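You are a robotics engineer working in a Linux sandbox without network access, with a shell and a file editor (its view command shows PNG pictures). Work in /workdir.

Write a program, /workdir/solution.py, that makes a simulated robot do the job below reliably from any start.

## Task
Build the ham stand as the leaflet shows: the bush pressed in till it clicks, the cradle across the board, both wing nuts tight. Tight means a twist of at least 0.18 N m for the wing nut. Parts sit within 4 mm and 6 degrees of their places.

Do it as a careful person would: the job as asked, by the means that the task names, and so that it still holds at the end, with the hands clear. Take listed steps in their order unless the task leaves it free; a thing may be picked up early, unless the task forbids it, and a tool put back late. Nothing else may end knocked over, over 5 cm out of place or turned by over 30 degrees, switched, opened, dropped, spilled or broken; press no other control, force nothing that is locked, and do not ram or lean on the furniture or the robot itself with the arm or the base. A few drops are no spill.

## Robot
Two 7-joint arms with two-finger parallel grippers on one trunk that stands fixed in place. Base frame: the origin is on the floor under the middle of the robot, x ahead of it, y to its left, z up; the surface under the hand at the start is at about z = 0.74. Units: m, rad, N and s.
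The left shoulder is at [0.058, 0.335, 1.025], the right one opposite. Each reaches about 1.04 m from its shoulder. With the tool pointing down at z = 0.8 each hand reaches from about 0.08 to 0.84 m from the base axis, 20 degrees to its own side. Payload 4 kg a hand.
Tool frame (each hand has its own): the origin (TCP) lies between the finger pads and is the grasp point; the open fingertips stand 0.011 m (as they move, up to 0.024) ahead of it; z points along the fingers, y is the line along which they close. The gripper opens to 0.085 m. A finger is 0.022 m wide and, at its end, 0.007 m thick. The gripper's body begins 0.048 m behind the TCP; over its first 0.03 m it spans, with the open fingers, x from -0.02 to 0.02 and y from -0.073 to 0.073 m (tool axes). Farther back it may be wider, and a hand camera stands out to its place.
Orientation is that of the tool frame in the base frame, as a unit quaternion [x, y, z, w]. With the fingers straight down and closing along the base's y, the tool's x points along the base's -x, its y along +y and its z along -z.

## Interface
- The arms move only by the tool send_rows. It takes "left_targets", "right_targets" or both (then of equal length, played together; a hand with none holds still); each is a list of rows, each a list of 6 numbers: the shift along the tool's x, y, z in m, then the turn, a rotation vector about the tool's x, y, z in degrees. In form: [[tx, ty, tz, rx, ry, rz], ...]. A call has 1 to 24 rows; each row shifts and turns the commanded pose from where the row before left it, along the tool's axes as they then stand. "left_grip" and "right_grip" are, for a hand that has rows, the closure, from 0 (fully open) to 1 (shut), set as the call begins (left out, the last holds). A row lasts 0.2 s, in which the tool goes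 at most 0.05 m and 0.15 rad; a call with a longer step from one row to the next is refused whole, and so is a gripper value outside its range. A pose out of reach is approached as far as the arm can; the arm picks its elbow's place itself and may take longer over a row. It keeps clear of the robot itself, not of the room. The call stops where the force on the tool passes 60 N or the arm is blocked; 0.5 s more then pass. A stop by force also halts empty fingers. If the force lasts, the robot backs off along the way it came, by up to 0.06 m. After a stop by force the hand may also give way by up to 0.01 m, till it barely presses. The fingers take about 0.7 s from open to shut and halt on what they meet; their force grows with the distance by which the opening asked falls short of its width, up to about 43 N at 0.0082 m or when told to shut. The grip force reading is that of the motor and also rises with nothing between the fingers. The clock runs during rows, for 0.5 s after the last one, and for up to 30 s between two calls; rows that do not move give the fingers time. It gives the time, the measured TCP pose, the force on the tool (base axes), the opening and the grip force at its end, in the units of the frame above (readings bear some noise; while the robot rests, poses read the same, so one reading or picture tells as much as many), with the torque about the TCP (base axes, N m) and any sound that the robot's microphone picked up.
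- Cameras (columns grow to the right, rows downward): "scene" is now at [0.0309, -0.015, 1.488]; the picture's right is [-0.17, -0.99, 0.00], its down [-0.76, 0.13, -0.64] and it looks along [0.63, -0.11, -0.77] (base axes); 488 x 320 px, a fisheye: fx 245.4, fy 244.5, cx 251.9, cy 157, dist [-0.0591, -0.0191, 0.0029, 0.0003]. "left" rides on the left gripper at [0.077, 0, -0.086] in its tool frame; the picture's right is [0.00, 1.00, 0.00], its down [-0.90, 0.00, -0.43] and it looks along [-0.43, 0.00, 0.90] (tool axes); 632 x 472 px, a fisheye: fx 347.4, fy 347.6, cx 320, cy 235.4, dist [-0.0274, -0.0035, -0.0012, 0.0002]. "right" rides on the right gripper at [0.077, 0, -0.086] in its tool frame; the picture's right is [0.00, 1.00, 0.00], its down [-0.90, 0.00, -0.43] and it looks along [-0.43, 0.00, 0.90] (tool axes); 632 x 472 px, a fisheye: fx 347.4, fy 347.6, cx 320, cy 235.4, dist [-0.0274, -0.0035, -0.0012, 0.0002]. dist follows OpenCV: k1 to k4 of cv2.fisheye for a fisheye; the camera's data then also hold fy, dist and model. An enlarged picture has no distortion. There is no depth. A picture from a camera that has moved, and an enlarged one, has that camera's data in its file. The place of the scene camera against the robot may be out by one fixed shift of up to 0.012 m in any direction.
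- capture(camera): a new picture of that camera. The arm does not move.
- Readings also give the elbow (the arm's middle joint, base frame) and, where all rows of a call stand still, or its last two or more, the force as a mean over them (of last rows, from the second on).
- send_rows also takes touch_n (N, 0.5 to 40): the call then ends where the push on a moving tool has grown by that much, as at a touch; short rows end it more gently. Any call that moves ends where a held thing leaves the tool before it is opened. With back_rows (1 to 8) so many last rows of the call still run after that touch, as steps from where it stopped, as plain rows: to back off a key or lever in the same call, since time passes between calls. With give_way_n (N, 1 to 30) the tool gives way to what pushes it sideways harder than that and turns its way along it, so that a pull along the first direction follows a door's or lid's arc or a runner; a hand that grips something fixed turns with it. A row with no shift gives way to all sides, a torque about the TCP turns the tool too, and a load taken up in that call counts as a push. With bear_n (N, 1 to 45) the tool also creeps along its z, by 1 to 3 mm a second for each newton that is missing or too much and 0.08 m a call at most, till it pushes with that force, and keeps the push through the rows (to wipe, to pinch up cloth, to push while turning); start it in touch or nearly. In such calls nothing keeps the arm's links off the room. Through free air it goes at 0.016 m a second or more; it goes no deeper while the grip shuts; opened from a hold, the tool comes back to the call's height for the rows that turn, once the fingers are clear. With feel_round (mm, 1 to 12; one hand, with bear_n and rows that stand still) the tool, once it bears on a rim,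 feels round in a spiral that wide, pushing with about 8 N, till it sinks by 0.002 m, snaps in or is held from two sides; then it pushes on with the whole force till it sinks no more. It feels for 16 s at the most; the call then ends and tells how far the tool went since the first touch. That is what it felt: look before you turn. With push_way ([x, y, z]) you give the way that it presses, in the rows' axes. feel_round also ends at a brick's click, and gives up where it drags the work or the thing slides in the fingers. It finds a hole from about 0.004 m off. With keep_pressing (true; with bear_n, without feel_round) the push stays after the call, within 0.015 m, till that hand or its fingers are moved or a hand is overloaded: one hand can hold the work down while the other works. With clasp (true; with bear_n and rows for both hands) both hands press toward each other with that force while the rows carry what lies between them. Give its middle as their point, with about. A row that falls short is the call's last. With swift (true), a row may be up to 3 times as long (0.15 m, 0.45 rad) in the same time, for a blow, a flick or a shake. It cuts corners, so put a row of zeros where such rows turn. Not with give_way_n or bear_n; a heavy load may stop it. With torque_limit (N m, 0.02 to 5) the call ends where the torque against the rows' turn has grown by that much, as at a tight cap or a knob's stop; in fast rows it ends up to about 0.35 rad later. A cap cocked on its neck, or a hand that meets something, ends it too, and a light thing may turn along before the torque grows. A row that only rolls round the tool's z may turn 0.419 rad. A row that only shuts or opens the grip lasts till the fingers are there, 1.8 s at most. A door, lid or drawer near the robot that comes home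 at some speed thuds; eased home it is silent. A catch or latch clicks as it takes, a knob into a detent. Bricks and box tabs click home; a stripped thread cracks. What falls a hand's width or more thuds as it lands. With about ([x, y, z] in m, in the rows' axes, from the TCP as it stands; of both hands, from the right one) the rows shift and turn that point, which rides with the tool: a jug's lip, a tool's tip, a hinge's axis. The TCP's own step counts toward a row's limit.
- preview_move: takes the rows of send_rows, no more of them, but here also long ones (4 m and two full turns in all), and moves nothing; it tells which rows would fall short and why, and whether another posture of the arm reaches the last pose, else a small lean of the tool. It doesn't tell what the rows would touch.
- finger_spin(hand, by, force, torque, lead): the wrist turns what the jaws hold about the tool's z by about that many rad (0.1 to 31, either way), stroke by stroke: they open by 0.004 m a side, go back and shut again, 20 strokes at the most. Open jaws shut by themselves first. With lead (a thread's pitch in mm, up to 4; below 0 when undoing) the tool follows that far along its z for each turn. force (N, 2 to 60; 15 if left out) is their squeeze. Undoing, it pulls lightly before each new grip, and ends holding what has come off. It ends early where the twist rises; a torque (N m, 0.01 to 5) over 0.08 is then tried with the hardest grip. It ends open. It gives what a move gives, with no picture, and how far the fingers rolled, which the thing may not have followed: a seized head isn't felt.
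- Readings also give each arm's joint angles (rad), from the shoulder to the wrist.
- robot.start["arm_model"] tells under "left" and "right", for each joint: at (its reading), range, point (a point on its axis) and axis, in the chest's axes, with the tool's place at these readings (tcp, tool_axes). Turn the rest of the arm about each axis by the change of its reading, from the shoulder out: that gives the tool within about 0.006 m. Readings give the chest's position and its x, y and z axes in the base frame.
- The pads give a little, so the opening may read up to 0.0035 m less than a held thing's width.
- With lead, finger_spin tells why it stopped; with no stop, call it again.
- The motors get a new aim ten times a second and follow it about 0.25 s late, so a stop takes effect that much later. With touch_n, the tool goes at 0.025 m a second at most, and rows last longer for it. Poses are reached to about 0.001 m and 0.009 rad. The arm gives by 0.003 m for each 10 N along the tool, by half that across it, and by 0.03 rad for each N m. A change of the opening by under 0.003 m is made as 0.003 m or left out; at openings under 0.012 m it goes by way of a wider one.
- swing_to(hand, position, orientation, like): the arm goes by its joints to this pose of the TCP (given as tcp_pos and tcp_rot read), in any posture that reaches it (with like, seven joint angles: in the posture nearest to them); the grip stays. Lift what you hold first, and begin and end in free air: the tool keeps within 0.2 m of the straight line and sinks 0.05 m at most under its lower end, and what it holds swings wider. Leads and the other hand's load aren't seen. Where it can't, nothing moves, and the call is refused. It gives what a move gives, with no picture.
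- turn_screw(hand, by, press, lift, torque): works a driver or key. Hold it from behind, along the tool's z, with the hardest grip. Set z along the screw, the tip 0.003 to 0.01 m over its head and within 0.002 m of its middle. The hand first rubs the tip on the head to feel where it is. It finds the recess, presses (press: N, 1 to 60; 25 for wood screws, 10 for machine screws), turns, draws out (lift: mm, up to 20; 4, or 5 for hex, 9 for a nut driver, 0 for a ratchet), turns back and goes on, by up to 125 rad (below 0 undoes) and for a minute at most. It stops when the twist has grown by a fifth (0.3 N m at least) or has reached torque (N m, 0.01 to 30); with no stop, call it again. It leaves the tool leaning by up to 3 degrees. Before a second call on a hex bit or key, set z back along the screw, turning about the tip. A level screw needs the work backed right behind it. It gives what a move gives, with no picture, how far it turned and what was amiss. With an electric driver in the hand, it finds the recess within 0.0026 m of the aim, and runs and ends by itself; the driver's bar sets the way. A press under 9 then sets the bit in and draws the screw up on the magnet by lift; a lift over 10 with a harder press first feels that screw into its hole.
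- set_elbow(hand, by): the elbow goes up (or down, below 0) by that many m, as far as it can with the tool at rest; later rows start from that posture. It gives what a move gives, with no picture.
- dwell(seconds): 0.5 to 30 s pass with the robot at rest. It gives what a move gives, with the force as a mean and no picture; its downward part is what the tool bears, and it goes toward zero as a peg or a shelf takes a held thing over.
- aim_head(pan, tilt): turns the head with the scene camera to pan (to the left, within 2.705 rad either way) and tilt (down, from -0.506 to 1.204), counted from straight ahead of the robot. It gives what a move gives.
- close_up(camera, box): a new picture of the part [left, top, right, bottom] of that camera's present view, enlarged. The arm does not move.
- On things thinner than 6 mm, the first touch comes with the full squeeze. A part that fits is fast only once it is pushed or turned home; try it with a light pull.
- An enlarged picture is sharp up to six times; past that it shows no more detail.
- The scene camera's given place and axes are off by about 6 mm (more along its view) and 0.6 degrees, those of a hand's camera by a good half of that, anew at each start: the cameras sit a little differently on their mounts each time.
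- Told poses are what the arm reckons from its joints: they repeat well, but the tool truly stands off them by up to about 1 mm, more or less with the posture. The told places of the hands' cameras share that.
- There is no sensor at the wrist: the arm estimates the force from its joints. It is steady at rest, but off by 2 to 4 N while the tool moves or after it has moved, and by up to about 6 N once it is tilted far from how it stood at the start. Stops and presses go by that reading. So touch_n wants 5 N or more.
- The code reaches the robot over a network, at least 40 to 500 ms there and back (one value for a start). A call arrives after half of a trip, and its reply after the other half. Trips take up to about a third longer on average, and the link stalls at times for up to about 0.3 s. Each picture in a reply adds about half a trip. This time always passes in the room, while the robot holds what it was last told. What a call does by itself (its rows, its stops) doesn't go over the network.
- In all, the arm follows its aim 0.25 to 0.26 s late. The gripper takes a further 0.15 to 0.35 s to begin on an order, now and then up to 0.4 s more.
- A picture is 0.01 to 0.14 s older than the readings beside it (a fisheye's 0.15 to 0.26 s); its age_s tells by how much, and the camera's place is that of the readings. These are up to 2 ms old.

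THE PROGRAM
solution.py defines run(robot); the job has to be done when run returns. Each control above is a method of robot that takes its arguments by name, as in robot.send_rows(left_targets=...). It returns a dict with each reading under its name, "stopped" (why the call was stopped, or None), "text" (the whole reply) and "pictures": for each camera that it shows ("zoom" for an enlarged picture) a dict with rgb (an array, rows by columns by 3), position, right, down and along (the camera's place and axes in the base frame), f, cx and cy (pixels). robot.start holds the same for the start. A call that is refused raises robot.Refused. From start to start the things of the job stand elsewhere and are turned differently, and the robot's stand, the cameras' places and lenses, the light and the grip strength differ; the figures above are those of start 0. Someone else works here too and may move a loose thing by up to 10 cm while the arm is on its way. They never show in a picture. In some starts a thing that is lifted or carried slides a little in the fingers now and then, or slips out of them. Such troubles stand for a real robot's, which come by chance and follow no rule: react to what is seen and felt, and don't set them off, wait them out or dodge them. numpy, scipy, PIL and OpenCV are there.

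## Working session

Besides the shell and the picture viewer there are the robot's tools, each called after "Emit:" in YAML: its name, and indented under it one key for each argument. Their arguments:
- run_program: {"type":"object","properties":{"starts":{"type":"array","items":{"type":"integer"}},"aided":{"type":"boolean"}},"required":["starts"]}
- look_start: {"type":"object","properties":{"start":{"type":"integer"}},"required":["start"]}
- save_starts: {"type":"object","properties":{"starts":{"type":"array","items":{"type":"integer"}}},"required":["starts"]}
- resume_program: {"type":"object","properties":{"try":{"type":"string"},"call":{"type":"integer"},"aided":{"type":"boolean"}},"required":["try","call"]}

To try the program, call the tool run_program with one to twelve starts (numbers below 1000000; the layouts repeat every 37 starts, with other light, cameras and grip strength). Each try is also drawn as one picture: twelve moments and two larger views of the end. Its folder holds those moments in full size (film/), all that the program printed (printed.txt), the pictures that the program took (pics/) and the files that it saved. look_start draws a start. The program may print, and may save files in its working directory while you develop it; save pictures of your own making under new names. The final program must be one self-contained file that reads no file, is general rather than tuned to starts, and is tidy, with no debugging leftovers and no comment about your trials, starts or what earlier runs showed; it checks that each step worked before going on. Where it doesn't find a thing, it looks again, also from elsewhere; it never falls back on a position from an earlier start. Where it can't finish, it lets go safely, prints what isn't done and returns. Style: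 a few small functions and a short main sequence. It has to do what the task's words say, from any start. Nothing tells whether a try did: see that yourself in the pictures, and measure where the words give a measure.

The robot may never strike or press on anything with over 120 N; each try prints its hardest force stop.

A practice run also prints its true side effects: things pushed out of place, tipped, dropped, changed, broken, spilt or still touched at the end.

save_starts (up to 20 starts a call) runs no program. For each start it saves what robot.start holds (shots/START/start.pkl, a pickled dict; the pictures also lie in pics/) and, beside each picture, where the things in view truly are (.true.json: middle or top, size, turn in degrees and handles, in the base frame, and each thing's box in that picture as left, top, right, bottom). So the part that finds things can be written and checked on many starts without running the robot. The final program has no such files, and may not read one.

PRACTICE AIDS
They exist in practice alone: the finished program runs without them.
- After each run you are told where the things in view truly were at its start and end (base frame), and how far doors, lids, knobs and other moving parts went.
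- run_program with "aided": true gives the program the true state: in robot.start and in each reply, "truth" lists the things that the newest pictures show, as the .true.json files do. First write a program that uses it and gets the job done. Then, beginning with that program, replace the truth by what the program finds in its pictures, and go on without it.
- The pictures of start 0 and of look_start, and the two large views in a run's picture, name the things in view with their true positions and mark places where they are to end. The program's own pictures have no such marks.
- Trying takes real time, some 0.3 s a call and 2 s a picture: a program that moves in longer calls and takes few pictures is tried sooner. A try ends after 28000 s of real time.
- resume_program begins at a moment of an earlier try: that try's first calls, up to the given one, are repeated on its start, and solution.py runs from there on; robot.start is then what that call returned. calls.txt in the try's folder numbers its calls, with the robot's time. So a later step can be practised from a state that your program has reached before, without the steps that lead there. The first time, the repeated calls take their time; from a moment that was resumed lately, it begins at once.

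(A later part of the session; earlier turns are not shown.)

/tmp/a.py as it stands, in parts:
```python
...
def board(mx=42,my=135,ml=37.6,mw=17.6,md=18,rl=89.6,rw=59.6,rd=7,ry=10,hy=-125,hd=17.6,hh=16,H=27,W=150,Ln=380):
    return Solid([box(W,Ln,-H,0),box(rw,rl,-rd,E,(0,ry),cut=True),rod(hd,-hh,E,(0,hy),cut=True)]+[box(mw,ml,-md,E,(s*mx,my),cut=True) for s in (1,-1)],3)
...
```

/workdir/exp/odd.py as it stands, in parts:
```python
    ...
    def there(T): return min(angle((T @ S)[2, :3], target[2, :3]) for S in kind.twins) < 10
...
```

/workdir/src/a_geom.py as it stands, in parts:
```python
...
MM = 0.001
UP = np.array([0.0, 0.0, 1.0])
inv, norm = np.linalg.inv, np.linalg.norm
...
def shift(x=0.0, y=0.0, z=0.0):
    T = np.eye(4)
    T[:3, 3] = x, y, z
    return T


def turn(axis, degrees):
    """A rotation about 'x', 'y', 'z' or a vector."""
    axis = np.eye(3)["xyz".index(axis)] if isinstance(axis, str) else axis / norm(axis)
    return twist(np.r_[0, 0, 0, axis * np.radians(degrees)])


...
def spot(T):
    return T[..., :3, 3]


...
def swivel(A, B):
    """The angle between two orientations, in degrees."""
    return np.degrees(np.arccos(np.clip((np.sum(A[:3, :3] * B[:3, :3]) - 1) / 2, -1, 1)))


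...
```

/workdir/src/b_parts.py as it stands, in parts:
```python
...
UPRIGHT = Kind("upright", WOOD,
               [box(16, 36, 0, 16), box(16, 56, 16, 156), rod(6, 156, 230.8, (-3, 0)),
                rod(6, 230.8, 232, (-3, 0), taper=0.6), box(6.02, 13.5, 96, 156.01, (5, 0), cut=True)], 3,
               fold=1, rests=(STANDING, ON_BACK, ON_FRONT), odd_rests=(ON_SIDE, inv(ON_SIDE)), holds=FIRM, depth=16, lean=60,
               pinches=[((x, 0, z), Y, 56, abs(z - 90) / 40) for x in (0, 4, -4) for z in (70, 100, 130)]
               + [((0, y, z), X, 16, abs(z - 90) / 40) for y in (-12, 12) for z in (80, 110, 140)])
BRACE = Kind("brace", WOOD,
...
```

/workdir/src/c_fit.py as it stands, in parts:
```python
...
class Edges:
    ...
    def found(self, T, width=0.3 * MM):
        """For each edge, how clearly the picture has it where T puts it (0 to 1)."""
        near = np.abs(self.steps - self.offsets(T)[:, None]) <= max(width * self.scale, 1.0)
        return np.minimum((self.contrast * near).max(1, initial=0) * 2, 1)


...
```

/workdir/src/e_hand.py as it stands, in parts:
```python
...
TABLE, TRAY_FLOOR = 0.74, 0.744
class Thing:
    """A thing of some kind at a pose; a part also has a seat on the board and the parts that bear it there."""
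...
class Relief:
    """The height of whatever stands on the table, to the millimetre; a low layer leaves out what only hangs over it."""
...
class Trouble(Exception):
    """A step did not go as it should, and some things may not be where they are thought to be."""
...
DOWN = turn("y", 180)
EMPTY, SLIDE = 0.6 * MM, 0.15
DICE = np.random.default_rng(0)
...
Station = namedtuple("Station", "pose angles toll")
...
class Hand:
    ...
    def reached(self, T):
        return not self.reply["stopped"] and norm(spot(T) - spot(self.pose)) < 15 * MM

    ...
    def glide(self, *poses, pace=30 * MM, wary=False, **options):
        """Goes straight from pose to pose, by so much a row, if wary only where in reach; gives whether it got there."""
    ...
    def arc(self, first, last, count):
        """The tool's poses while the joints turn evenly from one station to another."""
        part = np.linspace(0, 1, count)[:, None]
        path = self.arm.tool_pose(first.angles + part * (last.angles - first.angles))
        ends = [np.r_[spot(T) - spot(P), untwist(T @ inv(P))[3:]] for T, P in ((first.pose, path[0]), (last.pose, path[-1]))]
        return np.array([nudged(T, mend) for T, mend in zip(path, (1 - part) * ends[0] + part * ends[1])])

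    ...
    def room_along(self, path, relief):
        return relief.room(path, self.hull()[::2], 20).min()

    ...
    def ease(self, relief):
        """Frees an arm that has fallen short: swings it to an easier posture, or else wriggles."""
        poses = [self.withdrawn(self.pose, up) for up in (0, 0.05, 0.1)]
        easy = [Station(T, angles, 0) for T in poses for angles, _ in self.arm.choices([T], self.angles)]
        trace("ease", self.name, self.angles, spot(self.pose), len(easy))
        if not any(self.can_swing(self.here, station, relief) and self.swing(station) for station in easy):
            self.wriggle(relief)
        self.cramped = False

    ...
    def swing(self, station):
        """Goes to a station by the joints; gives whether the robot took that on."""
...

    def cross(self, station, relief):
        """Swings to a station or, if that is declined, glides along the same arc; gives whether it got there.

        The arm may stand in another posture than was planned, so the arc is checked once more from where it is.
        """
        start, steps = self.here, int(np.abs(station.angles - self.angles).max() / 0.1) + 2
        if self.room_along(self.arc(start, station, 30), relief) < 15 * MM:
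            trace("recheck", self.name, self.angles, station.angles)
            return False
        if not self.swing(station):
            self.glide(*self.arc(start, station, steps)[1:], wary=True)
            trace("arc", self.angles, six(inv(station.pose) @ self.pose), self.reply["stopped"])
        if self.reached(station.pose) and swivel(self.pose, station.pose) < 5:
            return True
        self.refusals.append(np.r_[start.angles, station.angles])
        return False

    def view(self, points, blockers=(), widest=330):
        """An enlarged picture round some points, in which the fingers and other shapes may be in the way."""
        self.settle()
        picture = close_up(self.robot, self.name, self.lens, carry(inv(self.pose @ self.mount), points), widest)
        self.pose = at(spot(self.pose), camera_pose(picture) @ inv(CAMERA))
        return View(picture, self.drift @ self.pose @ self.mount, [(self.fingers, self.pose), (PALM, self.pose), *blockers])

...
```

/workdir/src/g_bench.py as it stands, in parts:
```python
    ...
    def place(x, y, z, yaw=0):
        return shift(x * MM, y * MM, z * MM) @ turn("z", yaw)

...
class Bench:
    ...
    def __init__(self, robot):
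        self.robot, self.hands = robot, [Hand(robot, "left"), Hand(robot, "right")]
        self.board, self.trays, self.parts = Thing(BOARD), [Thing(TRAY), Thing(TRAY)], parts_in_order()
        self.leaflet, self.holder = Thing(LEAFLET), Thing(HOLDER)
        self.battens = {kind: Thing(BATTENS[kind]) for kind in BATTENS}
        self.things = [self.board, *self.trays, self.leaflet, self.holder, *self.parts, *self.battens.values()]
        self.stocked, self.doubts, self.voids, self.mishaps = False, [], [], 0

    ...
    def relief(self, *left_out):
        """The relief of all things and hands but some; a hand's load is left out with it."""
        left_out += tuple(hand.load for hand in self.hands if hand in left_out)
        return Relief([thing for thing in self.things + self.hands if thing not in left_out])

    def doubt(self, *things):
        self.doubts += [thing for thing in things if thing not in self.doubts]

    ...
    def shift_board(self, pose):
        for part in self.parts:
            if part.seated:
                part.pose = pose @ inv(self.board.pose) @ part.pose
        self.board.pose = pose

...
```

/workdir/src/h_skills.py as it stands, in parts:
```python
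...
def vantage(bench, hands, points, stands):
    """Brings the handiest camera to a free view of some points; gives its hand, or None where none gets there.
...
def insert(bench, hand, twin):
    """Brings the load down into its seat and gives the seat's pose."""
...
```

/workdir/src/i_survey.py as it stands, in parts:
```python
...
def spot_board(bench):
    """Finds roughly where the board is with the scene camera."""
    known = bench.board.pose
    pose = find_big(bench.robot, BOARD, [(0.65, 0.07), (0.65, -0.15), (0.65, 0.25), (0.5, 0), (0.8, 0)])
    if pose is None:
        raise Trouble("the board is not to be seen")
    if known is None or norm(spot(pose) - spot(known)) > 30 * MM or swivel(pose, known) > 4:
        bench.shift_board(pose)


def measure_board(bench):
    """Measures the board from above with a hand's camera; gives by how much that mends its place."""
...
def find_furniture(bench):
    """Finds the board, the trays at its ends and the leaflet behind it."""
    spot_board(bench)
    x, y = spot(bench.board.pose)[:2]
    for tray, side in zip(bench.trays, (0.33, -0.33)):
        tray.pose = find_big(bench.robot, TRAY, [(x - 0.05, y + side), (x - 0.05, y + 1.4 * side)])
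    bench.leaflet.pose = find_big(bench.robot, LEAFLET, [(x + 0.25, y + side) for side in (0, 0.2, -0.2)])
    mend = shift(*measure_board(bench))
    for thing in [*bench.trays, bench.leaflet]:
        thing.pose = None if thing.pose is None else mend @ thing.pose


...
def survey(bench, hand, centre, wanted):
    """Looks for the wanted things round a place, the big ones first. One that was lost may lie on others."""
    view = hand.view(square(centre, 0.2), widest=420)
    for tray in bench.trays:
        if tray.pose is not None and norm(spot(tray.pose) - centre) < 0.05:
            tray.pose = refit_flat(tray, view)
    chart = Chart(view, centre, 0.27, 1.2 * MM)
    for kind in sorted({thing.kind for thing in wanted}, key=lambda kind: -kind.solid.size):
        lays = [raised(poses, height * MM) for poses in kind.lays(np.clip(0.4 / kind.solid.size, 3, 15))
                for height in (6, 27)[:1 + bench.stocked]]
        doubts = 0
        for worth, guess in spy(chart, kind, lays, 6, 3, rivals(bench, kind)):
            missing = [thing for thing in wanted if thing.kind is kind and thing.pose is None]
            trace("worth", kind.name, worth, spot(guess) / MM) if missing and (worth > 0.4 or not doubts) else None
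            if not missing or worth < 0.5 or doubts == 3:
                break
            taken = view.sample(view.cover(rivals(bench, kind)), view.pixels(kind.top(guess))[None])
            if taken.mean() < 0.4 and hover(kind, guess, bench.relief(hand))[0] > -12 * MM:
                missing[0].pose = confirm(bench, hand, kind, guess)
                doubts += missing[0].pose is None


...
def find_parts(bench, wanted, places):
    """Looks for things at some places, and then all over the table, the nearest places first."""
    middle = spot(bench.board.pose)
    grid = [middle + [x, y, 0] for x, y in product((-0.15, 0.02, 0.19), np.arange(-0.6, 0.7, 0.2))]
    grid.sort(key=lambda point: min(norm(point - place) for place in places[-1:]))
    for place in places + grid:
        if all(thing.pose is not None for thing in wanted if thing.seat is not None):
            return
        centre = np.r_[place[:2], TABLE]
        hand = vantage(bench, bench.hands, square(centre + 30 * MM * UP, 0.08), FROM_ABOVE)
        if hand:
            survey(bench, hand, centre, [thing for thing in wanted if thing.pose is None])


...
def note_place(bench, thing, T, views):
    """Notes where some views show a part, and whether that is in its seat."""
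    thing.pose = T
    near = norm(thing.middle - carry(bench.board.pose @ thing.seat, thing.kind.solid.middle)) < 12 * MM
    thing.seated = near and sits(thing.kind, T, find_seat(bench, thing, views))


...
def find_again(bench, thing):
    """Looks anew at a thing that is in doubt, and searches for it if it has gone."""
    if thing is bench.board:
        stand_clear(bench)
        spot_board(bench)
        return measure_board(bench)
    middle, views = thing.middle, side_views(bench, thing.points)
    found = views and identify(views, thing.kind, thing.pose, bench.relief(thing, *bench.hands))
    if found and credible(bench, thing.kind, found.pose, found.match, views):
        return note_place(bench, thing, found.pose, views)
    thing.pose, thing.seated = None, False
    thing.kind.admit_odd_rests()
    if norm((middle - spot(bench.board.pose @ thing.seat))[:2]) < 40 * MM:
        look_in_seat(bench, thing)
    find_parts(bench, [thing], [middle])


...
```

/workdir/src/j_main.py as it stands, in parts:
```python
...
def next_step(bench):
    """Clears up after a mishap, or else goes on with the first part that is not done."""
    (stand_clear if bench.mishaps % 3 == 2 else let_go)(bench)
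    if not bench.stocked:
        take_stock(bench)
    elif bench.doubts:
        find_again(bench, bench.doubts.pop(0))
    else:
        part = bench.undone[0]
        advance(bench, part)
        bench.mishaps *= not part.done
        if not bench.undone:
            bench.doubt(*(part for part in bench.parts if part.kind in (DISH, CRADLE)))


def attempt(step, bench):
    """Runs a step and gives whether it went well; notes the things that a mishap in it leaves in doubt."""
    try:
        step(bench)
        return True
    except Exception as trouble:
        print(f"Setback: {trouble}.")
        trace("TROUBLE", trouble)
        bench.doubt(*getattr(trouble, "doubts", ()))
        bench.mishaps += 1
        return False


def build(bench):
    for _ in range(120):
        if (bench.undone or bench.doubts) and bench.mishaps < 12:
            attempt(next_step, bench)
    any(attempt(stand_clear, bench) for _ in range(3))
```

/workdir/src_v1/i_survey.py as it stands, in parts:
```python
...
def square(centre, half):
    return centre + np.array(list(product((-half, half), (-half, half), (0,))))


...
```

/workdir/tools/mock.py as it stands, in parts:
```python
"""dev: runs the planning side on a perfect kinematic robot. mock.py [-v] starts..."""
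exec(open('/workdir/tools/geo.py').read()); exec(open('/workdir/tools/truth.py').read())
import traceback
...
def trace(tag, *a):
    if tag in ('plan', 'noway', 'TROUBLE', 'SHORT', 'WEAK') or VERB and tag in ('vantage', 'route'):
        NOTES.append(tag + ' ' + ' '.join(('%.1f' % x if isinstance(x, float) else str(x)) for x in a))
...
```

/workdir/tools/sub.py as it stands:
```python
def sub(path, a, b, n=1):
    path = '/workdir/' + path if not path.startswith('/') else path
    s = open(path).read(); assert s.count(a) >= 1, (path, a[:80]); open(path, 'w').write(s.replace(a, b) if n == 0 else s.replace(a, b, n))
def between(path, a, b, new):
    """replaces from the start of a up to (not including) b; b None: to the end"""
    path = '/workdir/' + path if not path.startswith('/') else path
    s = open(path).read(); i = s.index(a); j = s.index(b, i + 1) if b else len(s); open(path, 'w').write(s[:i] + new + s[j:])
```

View /workdir/view/a.png

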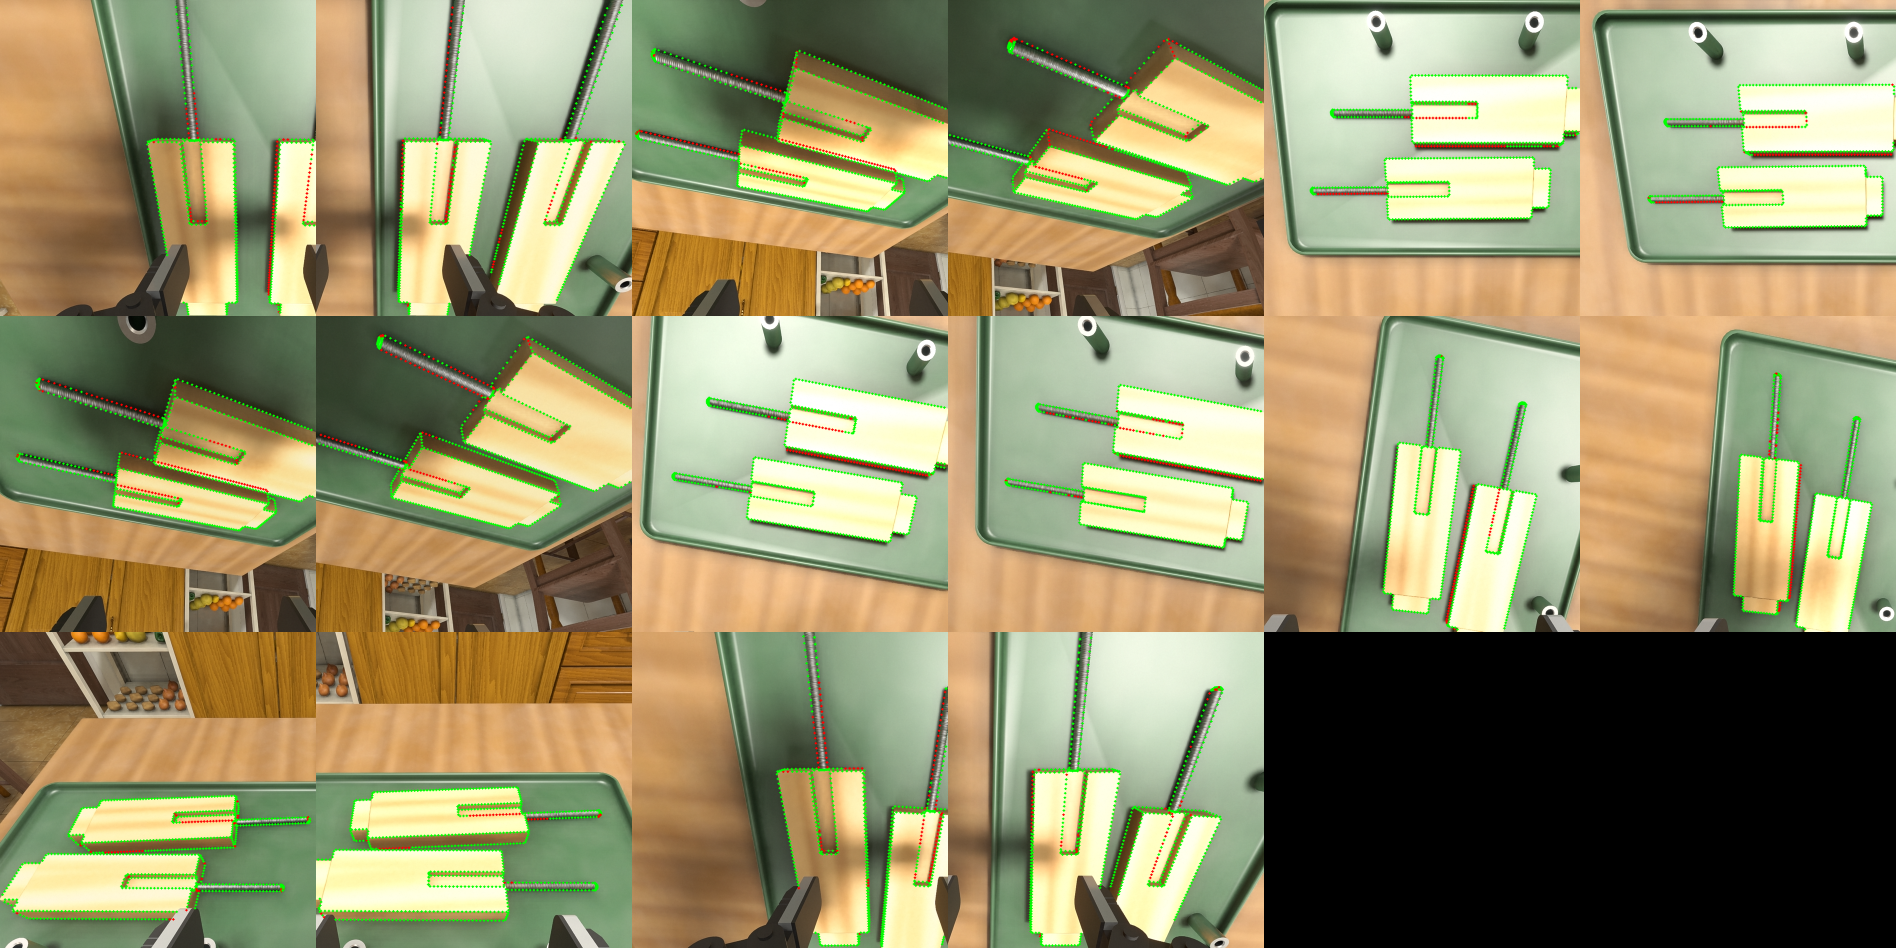

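```bash
cd /workdir; cp -r src src_bak83; cat tools/sub.py; cat > /tmp/e.py <<'E'
import sys; sys.path.insert(0,'/workdir/tools')
from sub import *
between('e_hand.py','    def cross(self, station, relief):','    def view(self', '''    def cross(self, station, relief):
        """Swings to a station, and glides along the same arc where that is declined; gives whether it got there.

        It goes in short hops, since the robot may take a long swing by a way of its own. The arm may stand in another
        posture than was planned, so the arc is checked once more before each.
        """
        for hops in range(int(np.abs(station.angles - self.angles).max() / HOP) + 1, 0, -1):
            start = self.here
            if self.room_along(self.arc(start, station, 30), relief) < 15 * MM:
                trace("recheck", self.name, self.angles, station.angles)
                return False
            hop = Station(self.arc(start, station, hops + 1)[1], start.angles + (station.angles - start.angles) / hops, 0)
            if not self.swing(hop):
                self.glide(*self.arc(start, hop, 9)[1:], wary=True)
                trace("arc", self.angles, six(inv(hop.pose) @ self.pose), self.reply["stopped"])
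            trace("astray", self.name, hop.angles, self.angles) if np.abs(hop.angles - self.angles).max() > 0.25 else None
            if not self.reached(hop.pose) or swivel(self.pose, hop.pose) > 5:
                self.refusals.append(np.r_[start.angles, station.angles])
                return False
        return True

''')
sub('e_hand.py','EMPTY, SLIDE = 0.6 * MM, 0.15','EMPTY, SLIDE, HOP = 0.6 * MM, 0.15, 0.8')
sub('e_hand.py','and self.swing(station) for station in easy','and self.cross(station, relief) for station in easy')
sub('b_parts.py','''               + [((0, y, z), X, 16''','''               + [((x, 0, z), Y, 56, 6) for x in (7, -7) for z in (70, 100, 130)]
               + [((0, y, z), X, 16''')
sub('g_bench.py','''        """The relief of all things and hands but some; a hand's load is left out with it."""
        left_out += tuple(hand.load for hand in self.hands if hand in left_out)
        return Relief([thing for thing in self.things + self.hands if thing not in left_out])
''','''        """The relief of all things and hands but some, and their loads. A lost upright may still be in its seat."""
        left_out += tuple(hand.load for hand in self.hands if hand in left_out)
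        ghosts = [Thing(UPRIGHT, pose=self.board.pose @ part.seat) for part in self.parts if self.misses_upright([part])]
        return Relief([thing for thing in self.things + self.hands + ghosts if thing not in left_out])

    def misses_upright(self, things):
        return self.stocked and any(thing.kind is UPRIGHT and thing.pose is None for thing in things)
''')
sub('g_bench.py','''self.stocked, self.doubts, self.voids, self.mishaps = False, [], [], 0''','''self.stocked, self.doubts, self.voids, self.mishaps, self.mend = False, [], [], 0, np.eye(4)''')
sub('i_survey.py','''    if known is None or norm(spot(pose) - spot(known)) > 30 * MM or swivel(pose, known) > 4:
        bench.shift_board(pose)
''','''    if not bench.stocked:
        return bench.shift_board(pose)
    pose = bench.mend @ pose @ turn("z", 180 * (swivel(pose, known) > 90))
    trace("spotted", six(pose @ inv(known))[5], (spot(pose) - spot(known)) / MM)
    if norm(spot(pose) - spot(known)) > 15 * MM or swivel(pose, known) > 3:
        bench.shift_board(pose)
''')
sub('i_survey.py','''    mend = shift(*measure_board(bench))
    for thing in [*bench.trays, bench.leaflet]:
        thing.pose = None if thing.pose is None else mend @ thing.pose''','''    bench.mend = shift(*measure_board(bench))
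    for thing in [*bench.trays, bench.leaflet]:
        thing.pose = None if thing.pose is None else bench.mend @ thing.pose''')
sub('i_survey.py','norm(spot(tray.pose) - centre) < 0.05','norm(spot(tray.pose) - centre) < 0.15')
sub('i_survey.py','''        centre = np.r_[place[:2], TABLE]
        hand = vantage(bench, bench.hands, square(centre + 30 * MM * UP, 0.08), FROM_ABOVE)''','''        centre, height = np.r_[place[:2], TABLE], 75 * MM if bench.misses_upright(wanted) else 30 * MM
        hand = vantage(bench, bench.hands, square(centre + height * UP, 0.08), FROM_ABOVE)''')
sub('i_survey.py','''        return note_place(bench, thing, found.pose, views)
    thing.pose, thing.seated = None, False''','''        return note_place(bench, thing, found.pose, views)
    if thing.seated and not bench.mishaps:
        raise Trouble(f"the {thing.kind.name} is not where it was", thing)
    thing.pose, thing.seated = None, False''')
sub('j_main.py','''        bench.doubt(*getattr(trouble, "doubts", ()))
        bench.mishaps += 1
''','''        bench.mishaps += 1
        doubts = getattr(trouble, "doubts", ())
        if bench.stocked and (bench.mishaps % 4 == 0 or any(thing.seated for thing in doubts)):
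            bench.doubt(bench.board)
        bench.doubt(*doubts)
''')
sub('j_main.py','''notes the things that a mishap in it leaves in doubt."""''','''notes the things that a mishap in it leaves in doubt.

    The board may have been pushed where a seated part is in doubt, or where one mishap follows another.
    """''')
sub('j_main.py','range(120)','range(150)'); sub('j_main.py','bench.mishaps < 12','bench.mishaps < 15')
E
python3 /tmp/e.py; diff -r src src_bak83 | grep -c '^[<>]'; cat tools/final.py | head -50
```

```text
def sub(path, a, b, n=1):
    path = '/workdir/' + path if not path.startswith('/') else path
    s = open(path).read(); assert s.count(a) >= 1, (path, a[:80]); open(path, 'w').write(s.replace(a, b) if n == 0 else s.replace(a, b, n))
def between(path, a, b, new):
    """replaces from the start of a up to (not including) b; b None: to the end"""
    path = '/workdir/' + path if not path.startswith('/') else path
    s = open(path).read(); i = s.index(a); j = s.index(b, i + 1) if b else len(s); open(path, 'w').write(s[:i] + new + s[j:])
0
"""Builds the final solution.py: the sources without their trace lines."""
import glob, ast, re, py_compile
text = ''.join(open(f).read() for f in sorted(glob.glob('/workdir/src/[a-z]_*.py')))
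lines = [l for l in text.split('\n') if not l.lstrip().startswith('trace(')]
text = '\n'.join(lines)
assert 'trace' not in text and 'six(' not in text
open('/workdir/solution.py', 'w').write(text); py_compile.compile('/workdir/solution.py', doraise=True)
tree = ast.parse(text)
used = {n.id for n in ast.walk(tree) if isinstance(n, ast.Name) and isinstance(n.ctx, ast.Load)} | {n.attr for n in ast.walk(tree) if isinstance(n, ast.Attribute) and isinstance(n.ctx, ast.Load)}
for n in ast.walk(tree):
    if isinstance(n, (ast.FunctionDef, ast.ClassDef)) and n.name not in used and n.name not in ('run', '__init__'): print('unused def', n.name)
    if isinstance(n, ast.Attribute) and isinstance(n.ctx, ast.Store) and n.attr not in used: print('unused attr', n.attr)
    if isinstance(n, ast.FunctionDef):
        loads = {m.id for m in ast.walk(n) if isinstance(m, ast.Name) and isinstance(m.ctx, ast.Load)}
        for v in {m.id for m in ast.walk(n) if isinstance(m, ast.Name) and isinstance(m.ctx, ast.Store)} | {a.arg for a in n.args.args}:
            if v not in loads and v not in ('_', 'self'): print('unused', v, 'in', n.name)
for n in tree.body:
    if isinstance(n, ast.Assign):
        for m in ast.walk(n):
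            if isinstance(m, ast.Name) and isinstance(m.ctx, ast.Store) and m.id not in used: print('unused const', m.id)
print(len(lines), 'lines; too long:', [i + 1 for i, l in enumerate(lines) if len(l) > 130])Traceback (most recent call last):
  File "/tmp/e.py", line 3, in <module>
    between('e_hand.py','    def cross(self, station, relief):','    def view(self', '''    def cross(self, station, relief):
    ~~~~~~~^^^^^^^^^^^^^^^^^^^^^^^^^^^^^^^^^^^^^^^^^^^^^^^^^^^^^^^^^^^^^^^^^^^^^^^^^^^^^^^^^^^^^^^^^^^^^^^^^^^^^^^^^^^^^^^^^^
            """Swings to a station, and glides along the same arc where that is declined; gives whether it got there.
            ^^^^^^^^^^^^^^^^^^^^^^^^^^^^^^^^^^^^^^^^^^^^^^^^^^^^^^^^^^^^^^^^^^^^^^^^^^^^^^^^^^^^^^^^^^^^^^^^^^^^^^^^^
    ...<18 lines>...
    
    
    ''')
    ^^^^
  File "/workdir/tools/sub.py", line 7, in between
    s = open(path).read(); i = s.index(a); j = s.index(b, i + 1) if b else len(s); open(path, 'w').write(s[:i] + new + s[j:])
        ~~~~^^^^^^
FileNotFoundError: [Errno 2] No such file or directory: '/workdir/e_hand.py'
```

```bash
cd /workdir && cat /tmp/e.py && cat tools/sub.py && wc -l src/*.py
```

```text
import sys; sys.path.insert(0,'/workdir/tools')
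from sub import *
between('e_hand.py','    def cross(self, station, relief):','    def view(self', '''    def cross(self, station, relief):
        """Swings to a station, and glides along the same arc where that is declined; gives whether it got there.

        It goes in short hops, since the robot may take a long swing by a way of its own. The arm may stand in another
        posture than was planned, so the arc is checked once more before each.
        """
        for hops in range(int(np.abs(station.angles - self.angles).max() / HOP) + 1, 0, -1):
            start = self.here
            if self.room_along(self.arc(start, station, 30), relief) < 15 * MM:
                trace("recheck", self.name, self.angles, station.angles)
                return False
            hop = Station(self.arc(start, station, hops + 1)[1], start.angles + (station.angles - start.angles) / hops, 0)
            if not self.swing(hop):
                self.glide(*self.arc(start, hop, 9)[1:], wary=True)
                trace("arc", self.angles, six(inv(hop.pose) @ self.pose), self.reply["stopped"])
            trace("astray", self.name, hop.angles, self.angles) if np.abs(hop.angles - self.angles).max() > 0.25 else None
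            if not self.reached(hop.pose) or swivel(self.pose, hop.pose) > 5:
                self.refusals.append(np.r_[start.angles, station.angles])
                return False
        return True

''')
sub('e_hand.py','EMPTY, SLIDE = 0.6 * MM, 0.15','EMPTY, SLIDE, HOP = 0.6 * MM, 0.15, 0.8')
sub('e_hand.py','and self.swing(station) for station in easy','and self.cross(station, relief) for station in easy')
sub('b_parts.py','''               + [((0, y, z), X, 16''','''               + [((x, 0, z), Y, 56, 6) for x in (7, -7) for z in (70, 100, 130)]
               + [((0, y, z), X, 16''')
sub('g_bench.py','''        """The relief of all things and hands but some; a hand's load is left out with it."""
        left_out += tuple(hand.load for hand in self.hands if hand in left_out)
        return Relief([thing for thing in self.things + self.hands if thing not in left_out])
''','''        """The relief of all things and hands but some, and their loads. A lost upright may still be in its seat."""
        left_out += tuple(hand.load for hand in self.hands if hand in left_out)
        ghosts = [Thing(UPRIGHT, pose=self.board.pose @ part.seat) for part in self.parts if self.misses_upright([part])]
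        return Relief([thing for thing in self.things + self.hands + ghosts if thing not in left_out])

    def misses_upright(self, things):
        return self.stocked and any(thing.kind is UPRIGHT and thing.pose is None for thing in things)
''')
sub('g_bench.py','''self.stocked, self.doubts, self.voids, self.mishaps = False, [], [], 0''','''self.stocked, self.doubts, self.voids, self.mishaps, self.mend = False, [], [], 0, np.eye(4)''')
sub('i_survey.py','''    if known is None or norm(spot(pose) - spot(known)) > 30 * MM or swivel(pose, known) > 4:
        bench.shift_board(pose)
''','''    if not bench.stocked:
        return bench.shift_board(pose)
    pose = bench.mend @ pose @ turn("z", 180 * (swivel(pose, known) > 90))
    trace("spotted", six(pose @ inv(known))[5], (spot(pose) - spot(known)) / MM)
    if norm(spot(pose) - spot(known)) > 15 * MM or swivel(pose, known) > 3:
        bench.shift_board(pose)
''')
sub('i_survey.py','''    mend = shift(*measure_board(bench))
    for thing in [*bench.trays, bench.leaflet]:
        thing.pose = None if thing.pose is None else mend @ thing.pose''','''    bench.mend = shift(*measure_board(bench))
    for thing in [*bench.trays, bench.leaflet]:
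        thing.pose = None if thing.pose is None else bench.mend @ thing.pose''')
sub('i_survey.py','norm(spot(tray.pose) - centre) < 0.05','norm(spot(tray.pose) - centre) < 0.15')
sub('i_survey.py','''        centre = np.r_[place[:2], TABLE]
        hand = vantage(bench, bench.hands, square(centre + 30 * MM * UP, 0.08), FROM_ABOVE)''','''        centre, height = np.r_[place[:2], TABLE], 75 * MM if bench.misses_upright(wanted) else 30 * MM
        hand = vantage(bench, bench.hands, square(centre + height * UP, 0.08), FROM_ABOVE)''')
sub('i_survey.py','''        return note_place(bench, thing, found.pose, views)
    thing.pose, thing.seated = None, False''','''        return note_place(bench, thing, found.pose, views)
    if thing.seated and not bench.mishaps:
        raise Trouble(f"the {thing.kind.name} is not where it was", thing)
    thing.pose, thing.seated = None, False''')
sub('j_main.py','''        bench.doubt(*getattr(trouble, "doubts", ()))
        bench.mishaps += 1
''','''        bench.mishaps += 1
        doubts = getattr(trouble, "doubts", ())
        if bench.stocked and (bench.mishaps % 4 == 0 or any(thing.seated for thing in doubts)):
            bench.doubt(bench.board)
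        bench.doubt(*doubts)
''')
sub('j_main.py','''notes the things that a mishap in it leaves in doubt."""''','''notes the things that a mishap in it leaves in doubt.

    The board may have been pushed where a seated part is in doubt, or where one mishap follows another.
    """''')
sub('j_main.py','range(120)','range(150)'); sub('j_main.py','bench.mishaps < 12','bench.mishaps < 15')
def sub(path, a, b, n=1):
    path = '/workdir/' + path if not path.startswith('/') else path
    s = open(path).read(); assert s.count(a) >= 1, (path, a[:80]); open(path, 'w').write(s.replace(a, b) if n == 0 else s.replace(a, b, n))
def between(path, a, b, new):
    """replaces from the start of a up to (not including) b; b None: to the end"""
    path = '/workdir/' + path if not path.startswith('/') else path
    s = open(path).read(); i = s.index(a); j = s.index(b, i + 1) if b else len(s); open(path, 'w').write(s[:i] + new + s[j:])
   217 src/a_geom.py
   182 src/b_parts.py
   270 src/c_fit.py
    85 src/d_arm.py
   407 src/e_hand.py
   118 src/f_plan.py
    57 src/g_bench.py
   449 src/h_skills.py
   192 src/i_survey.py
    92 src/j_main.py
     7 src/z_run.py
  2076 total
```

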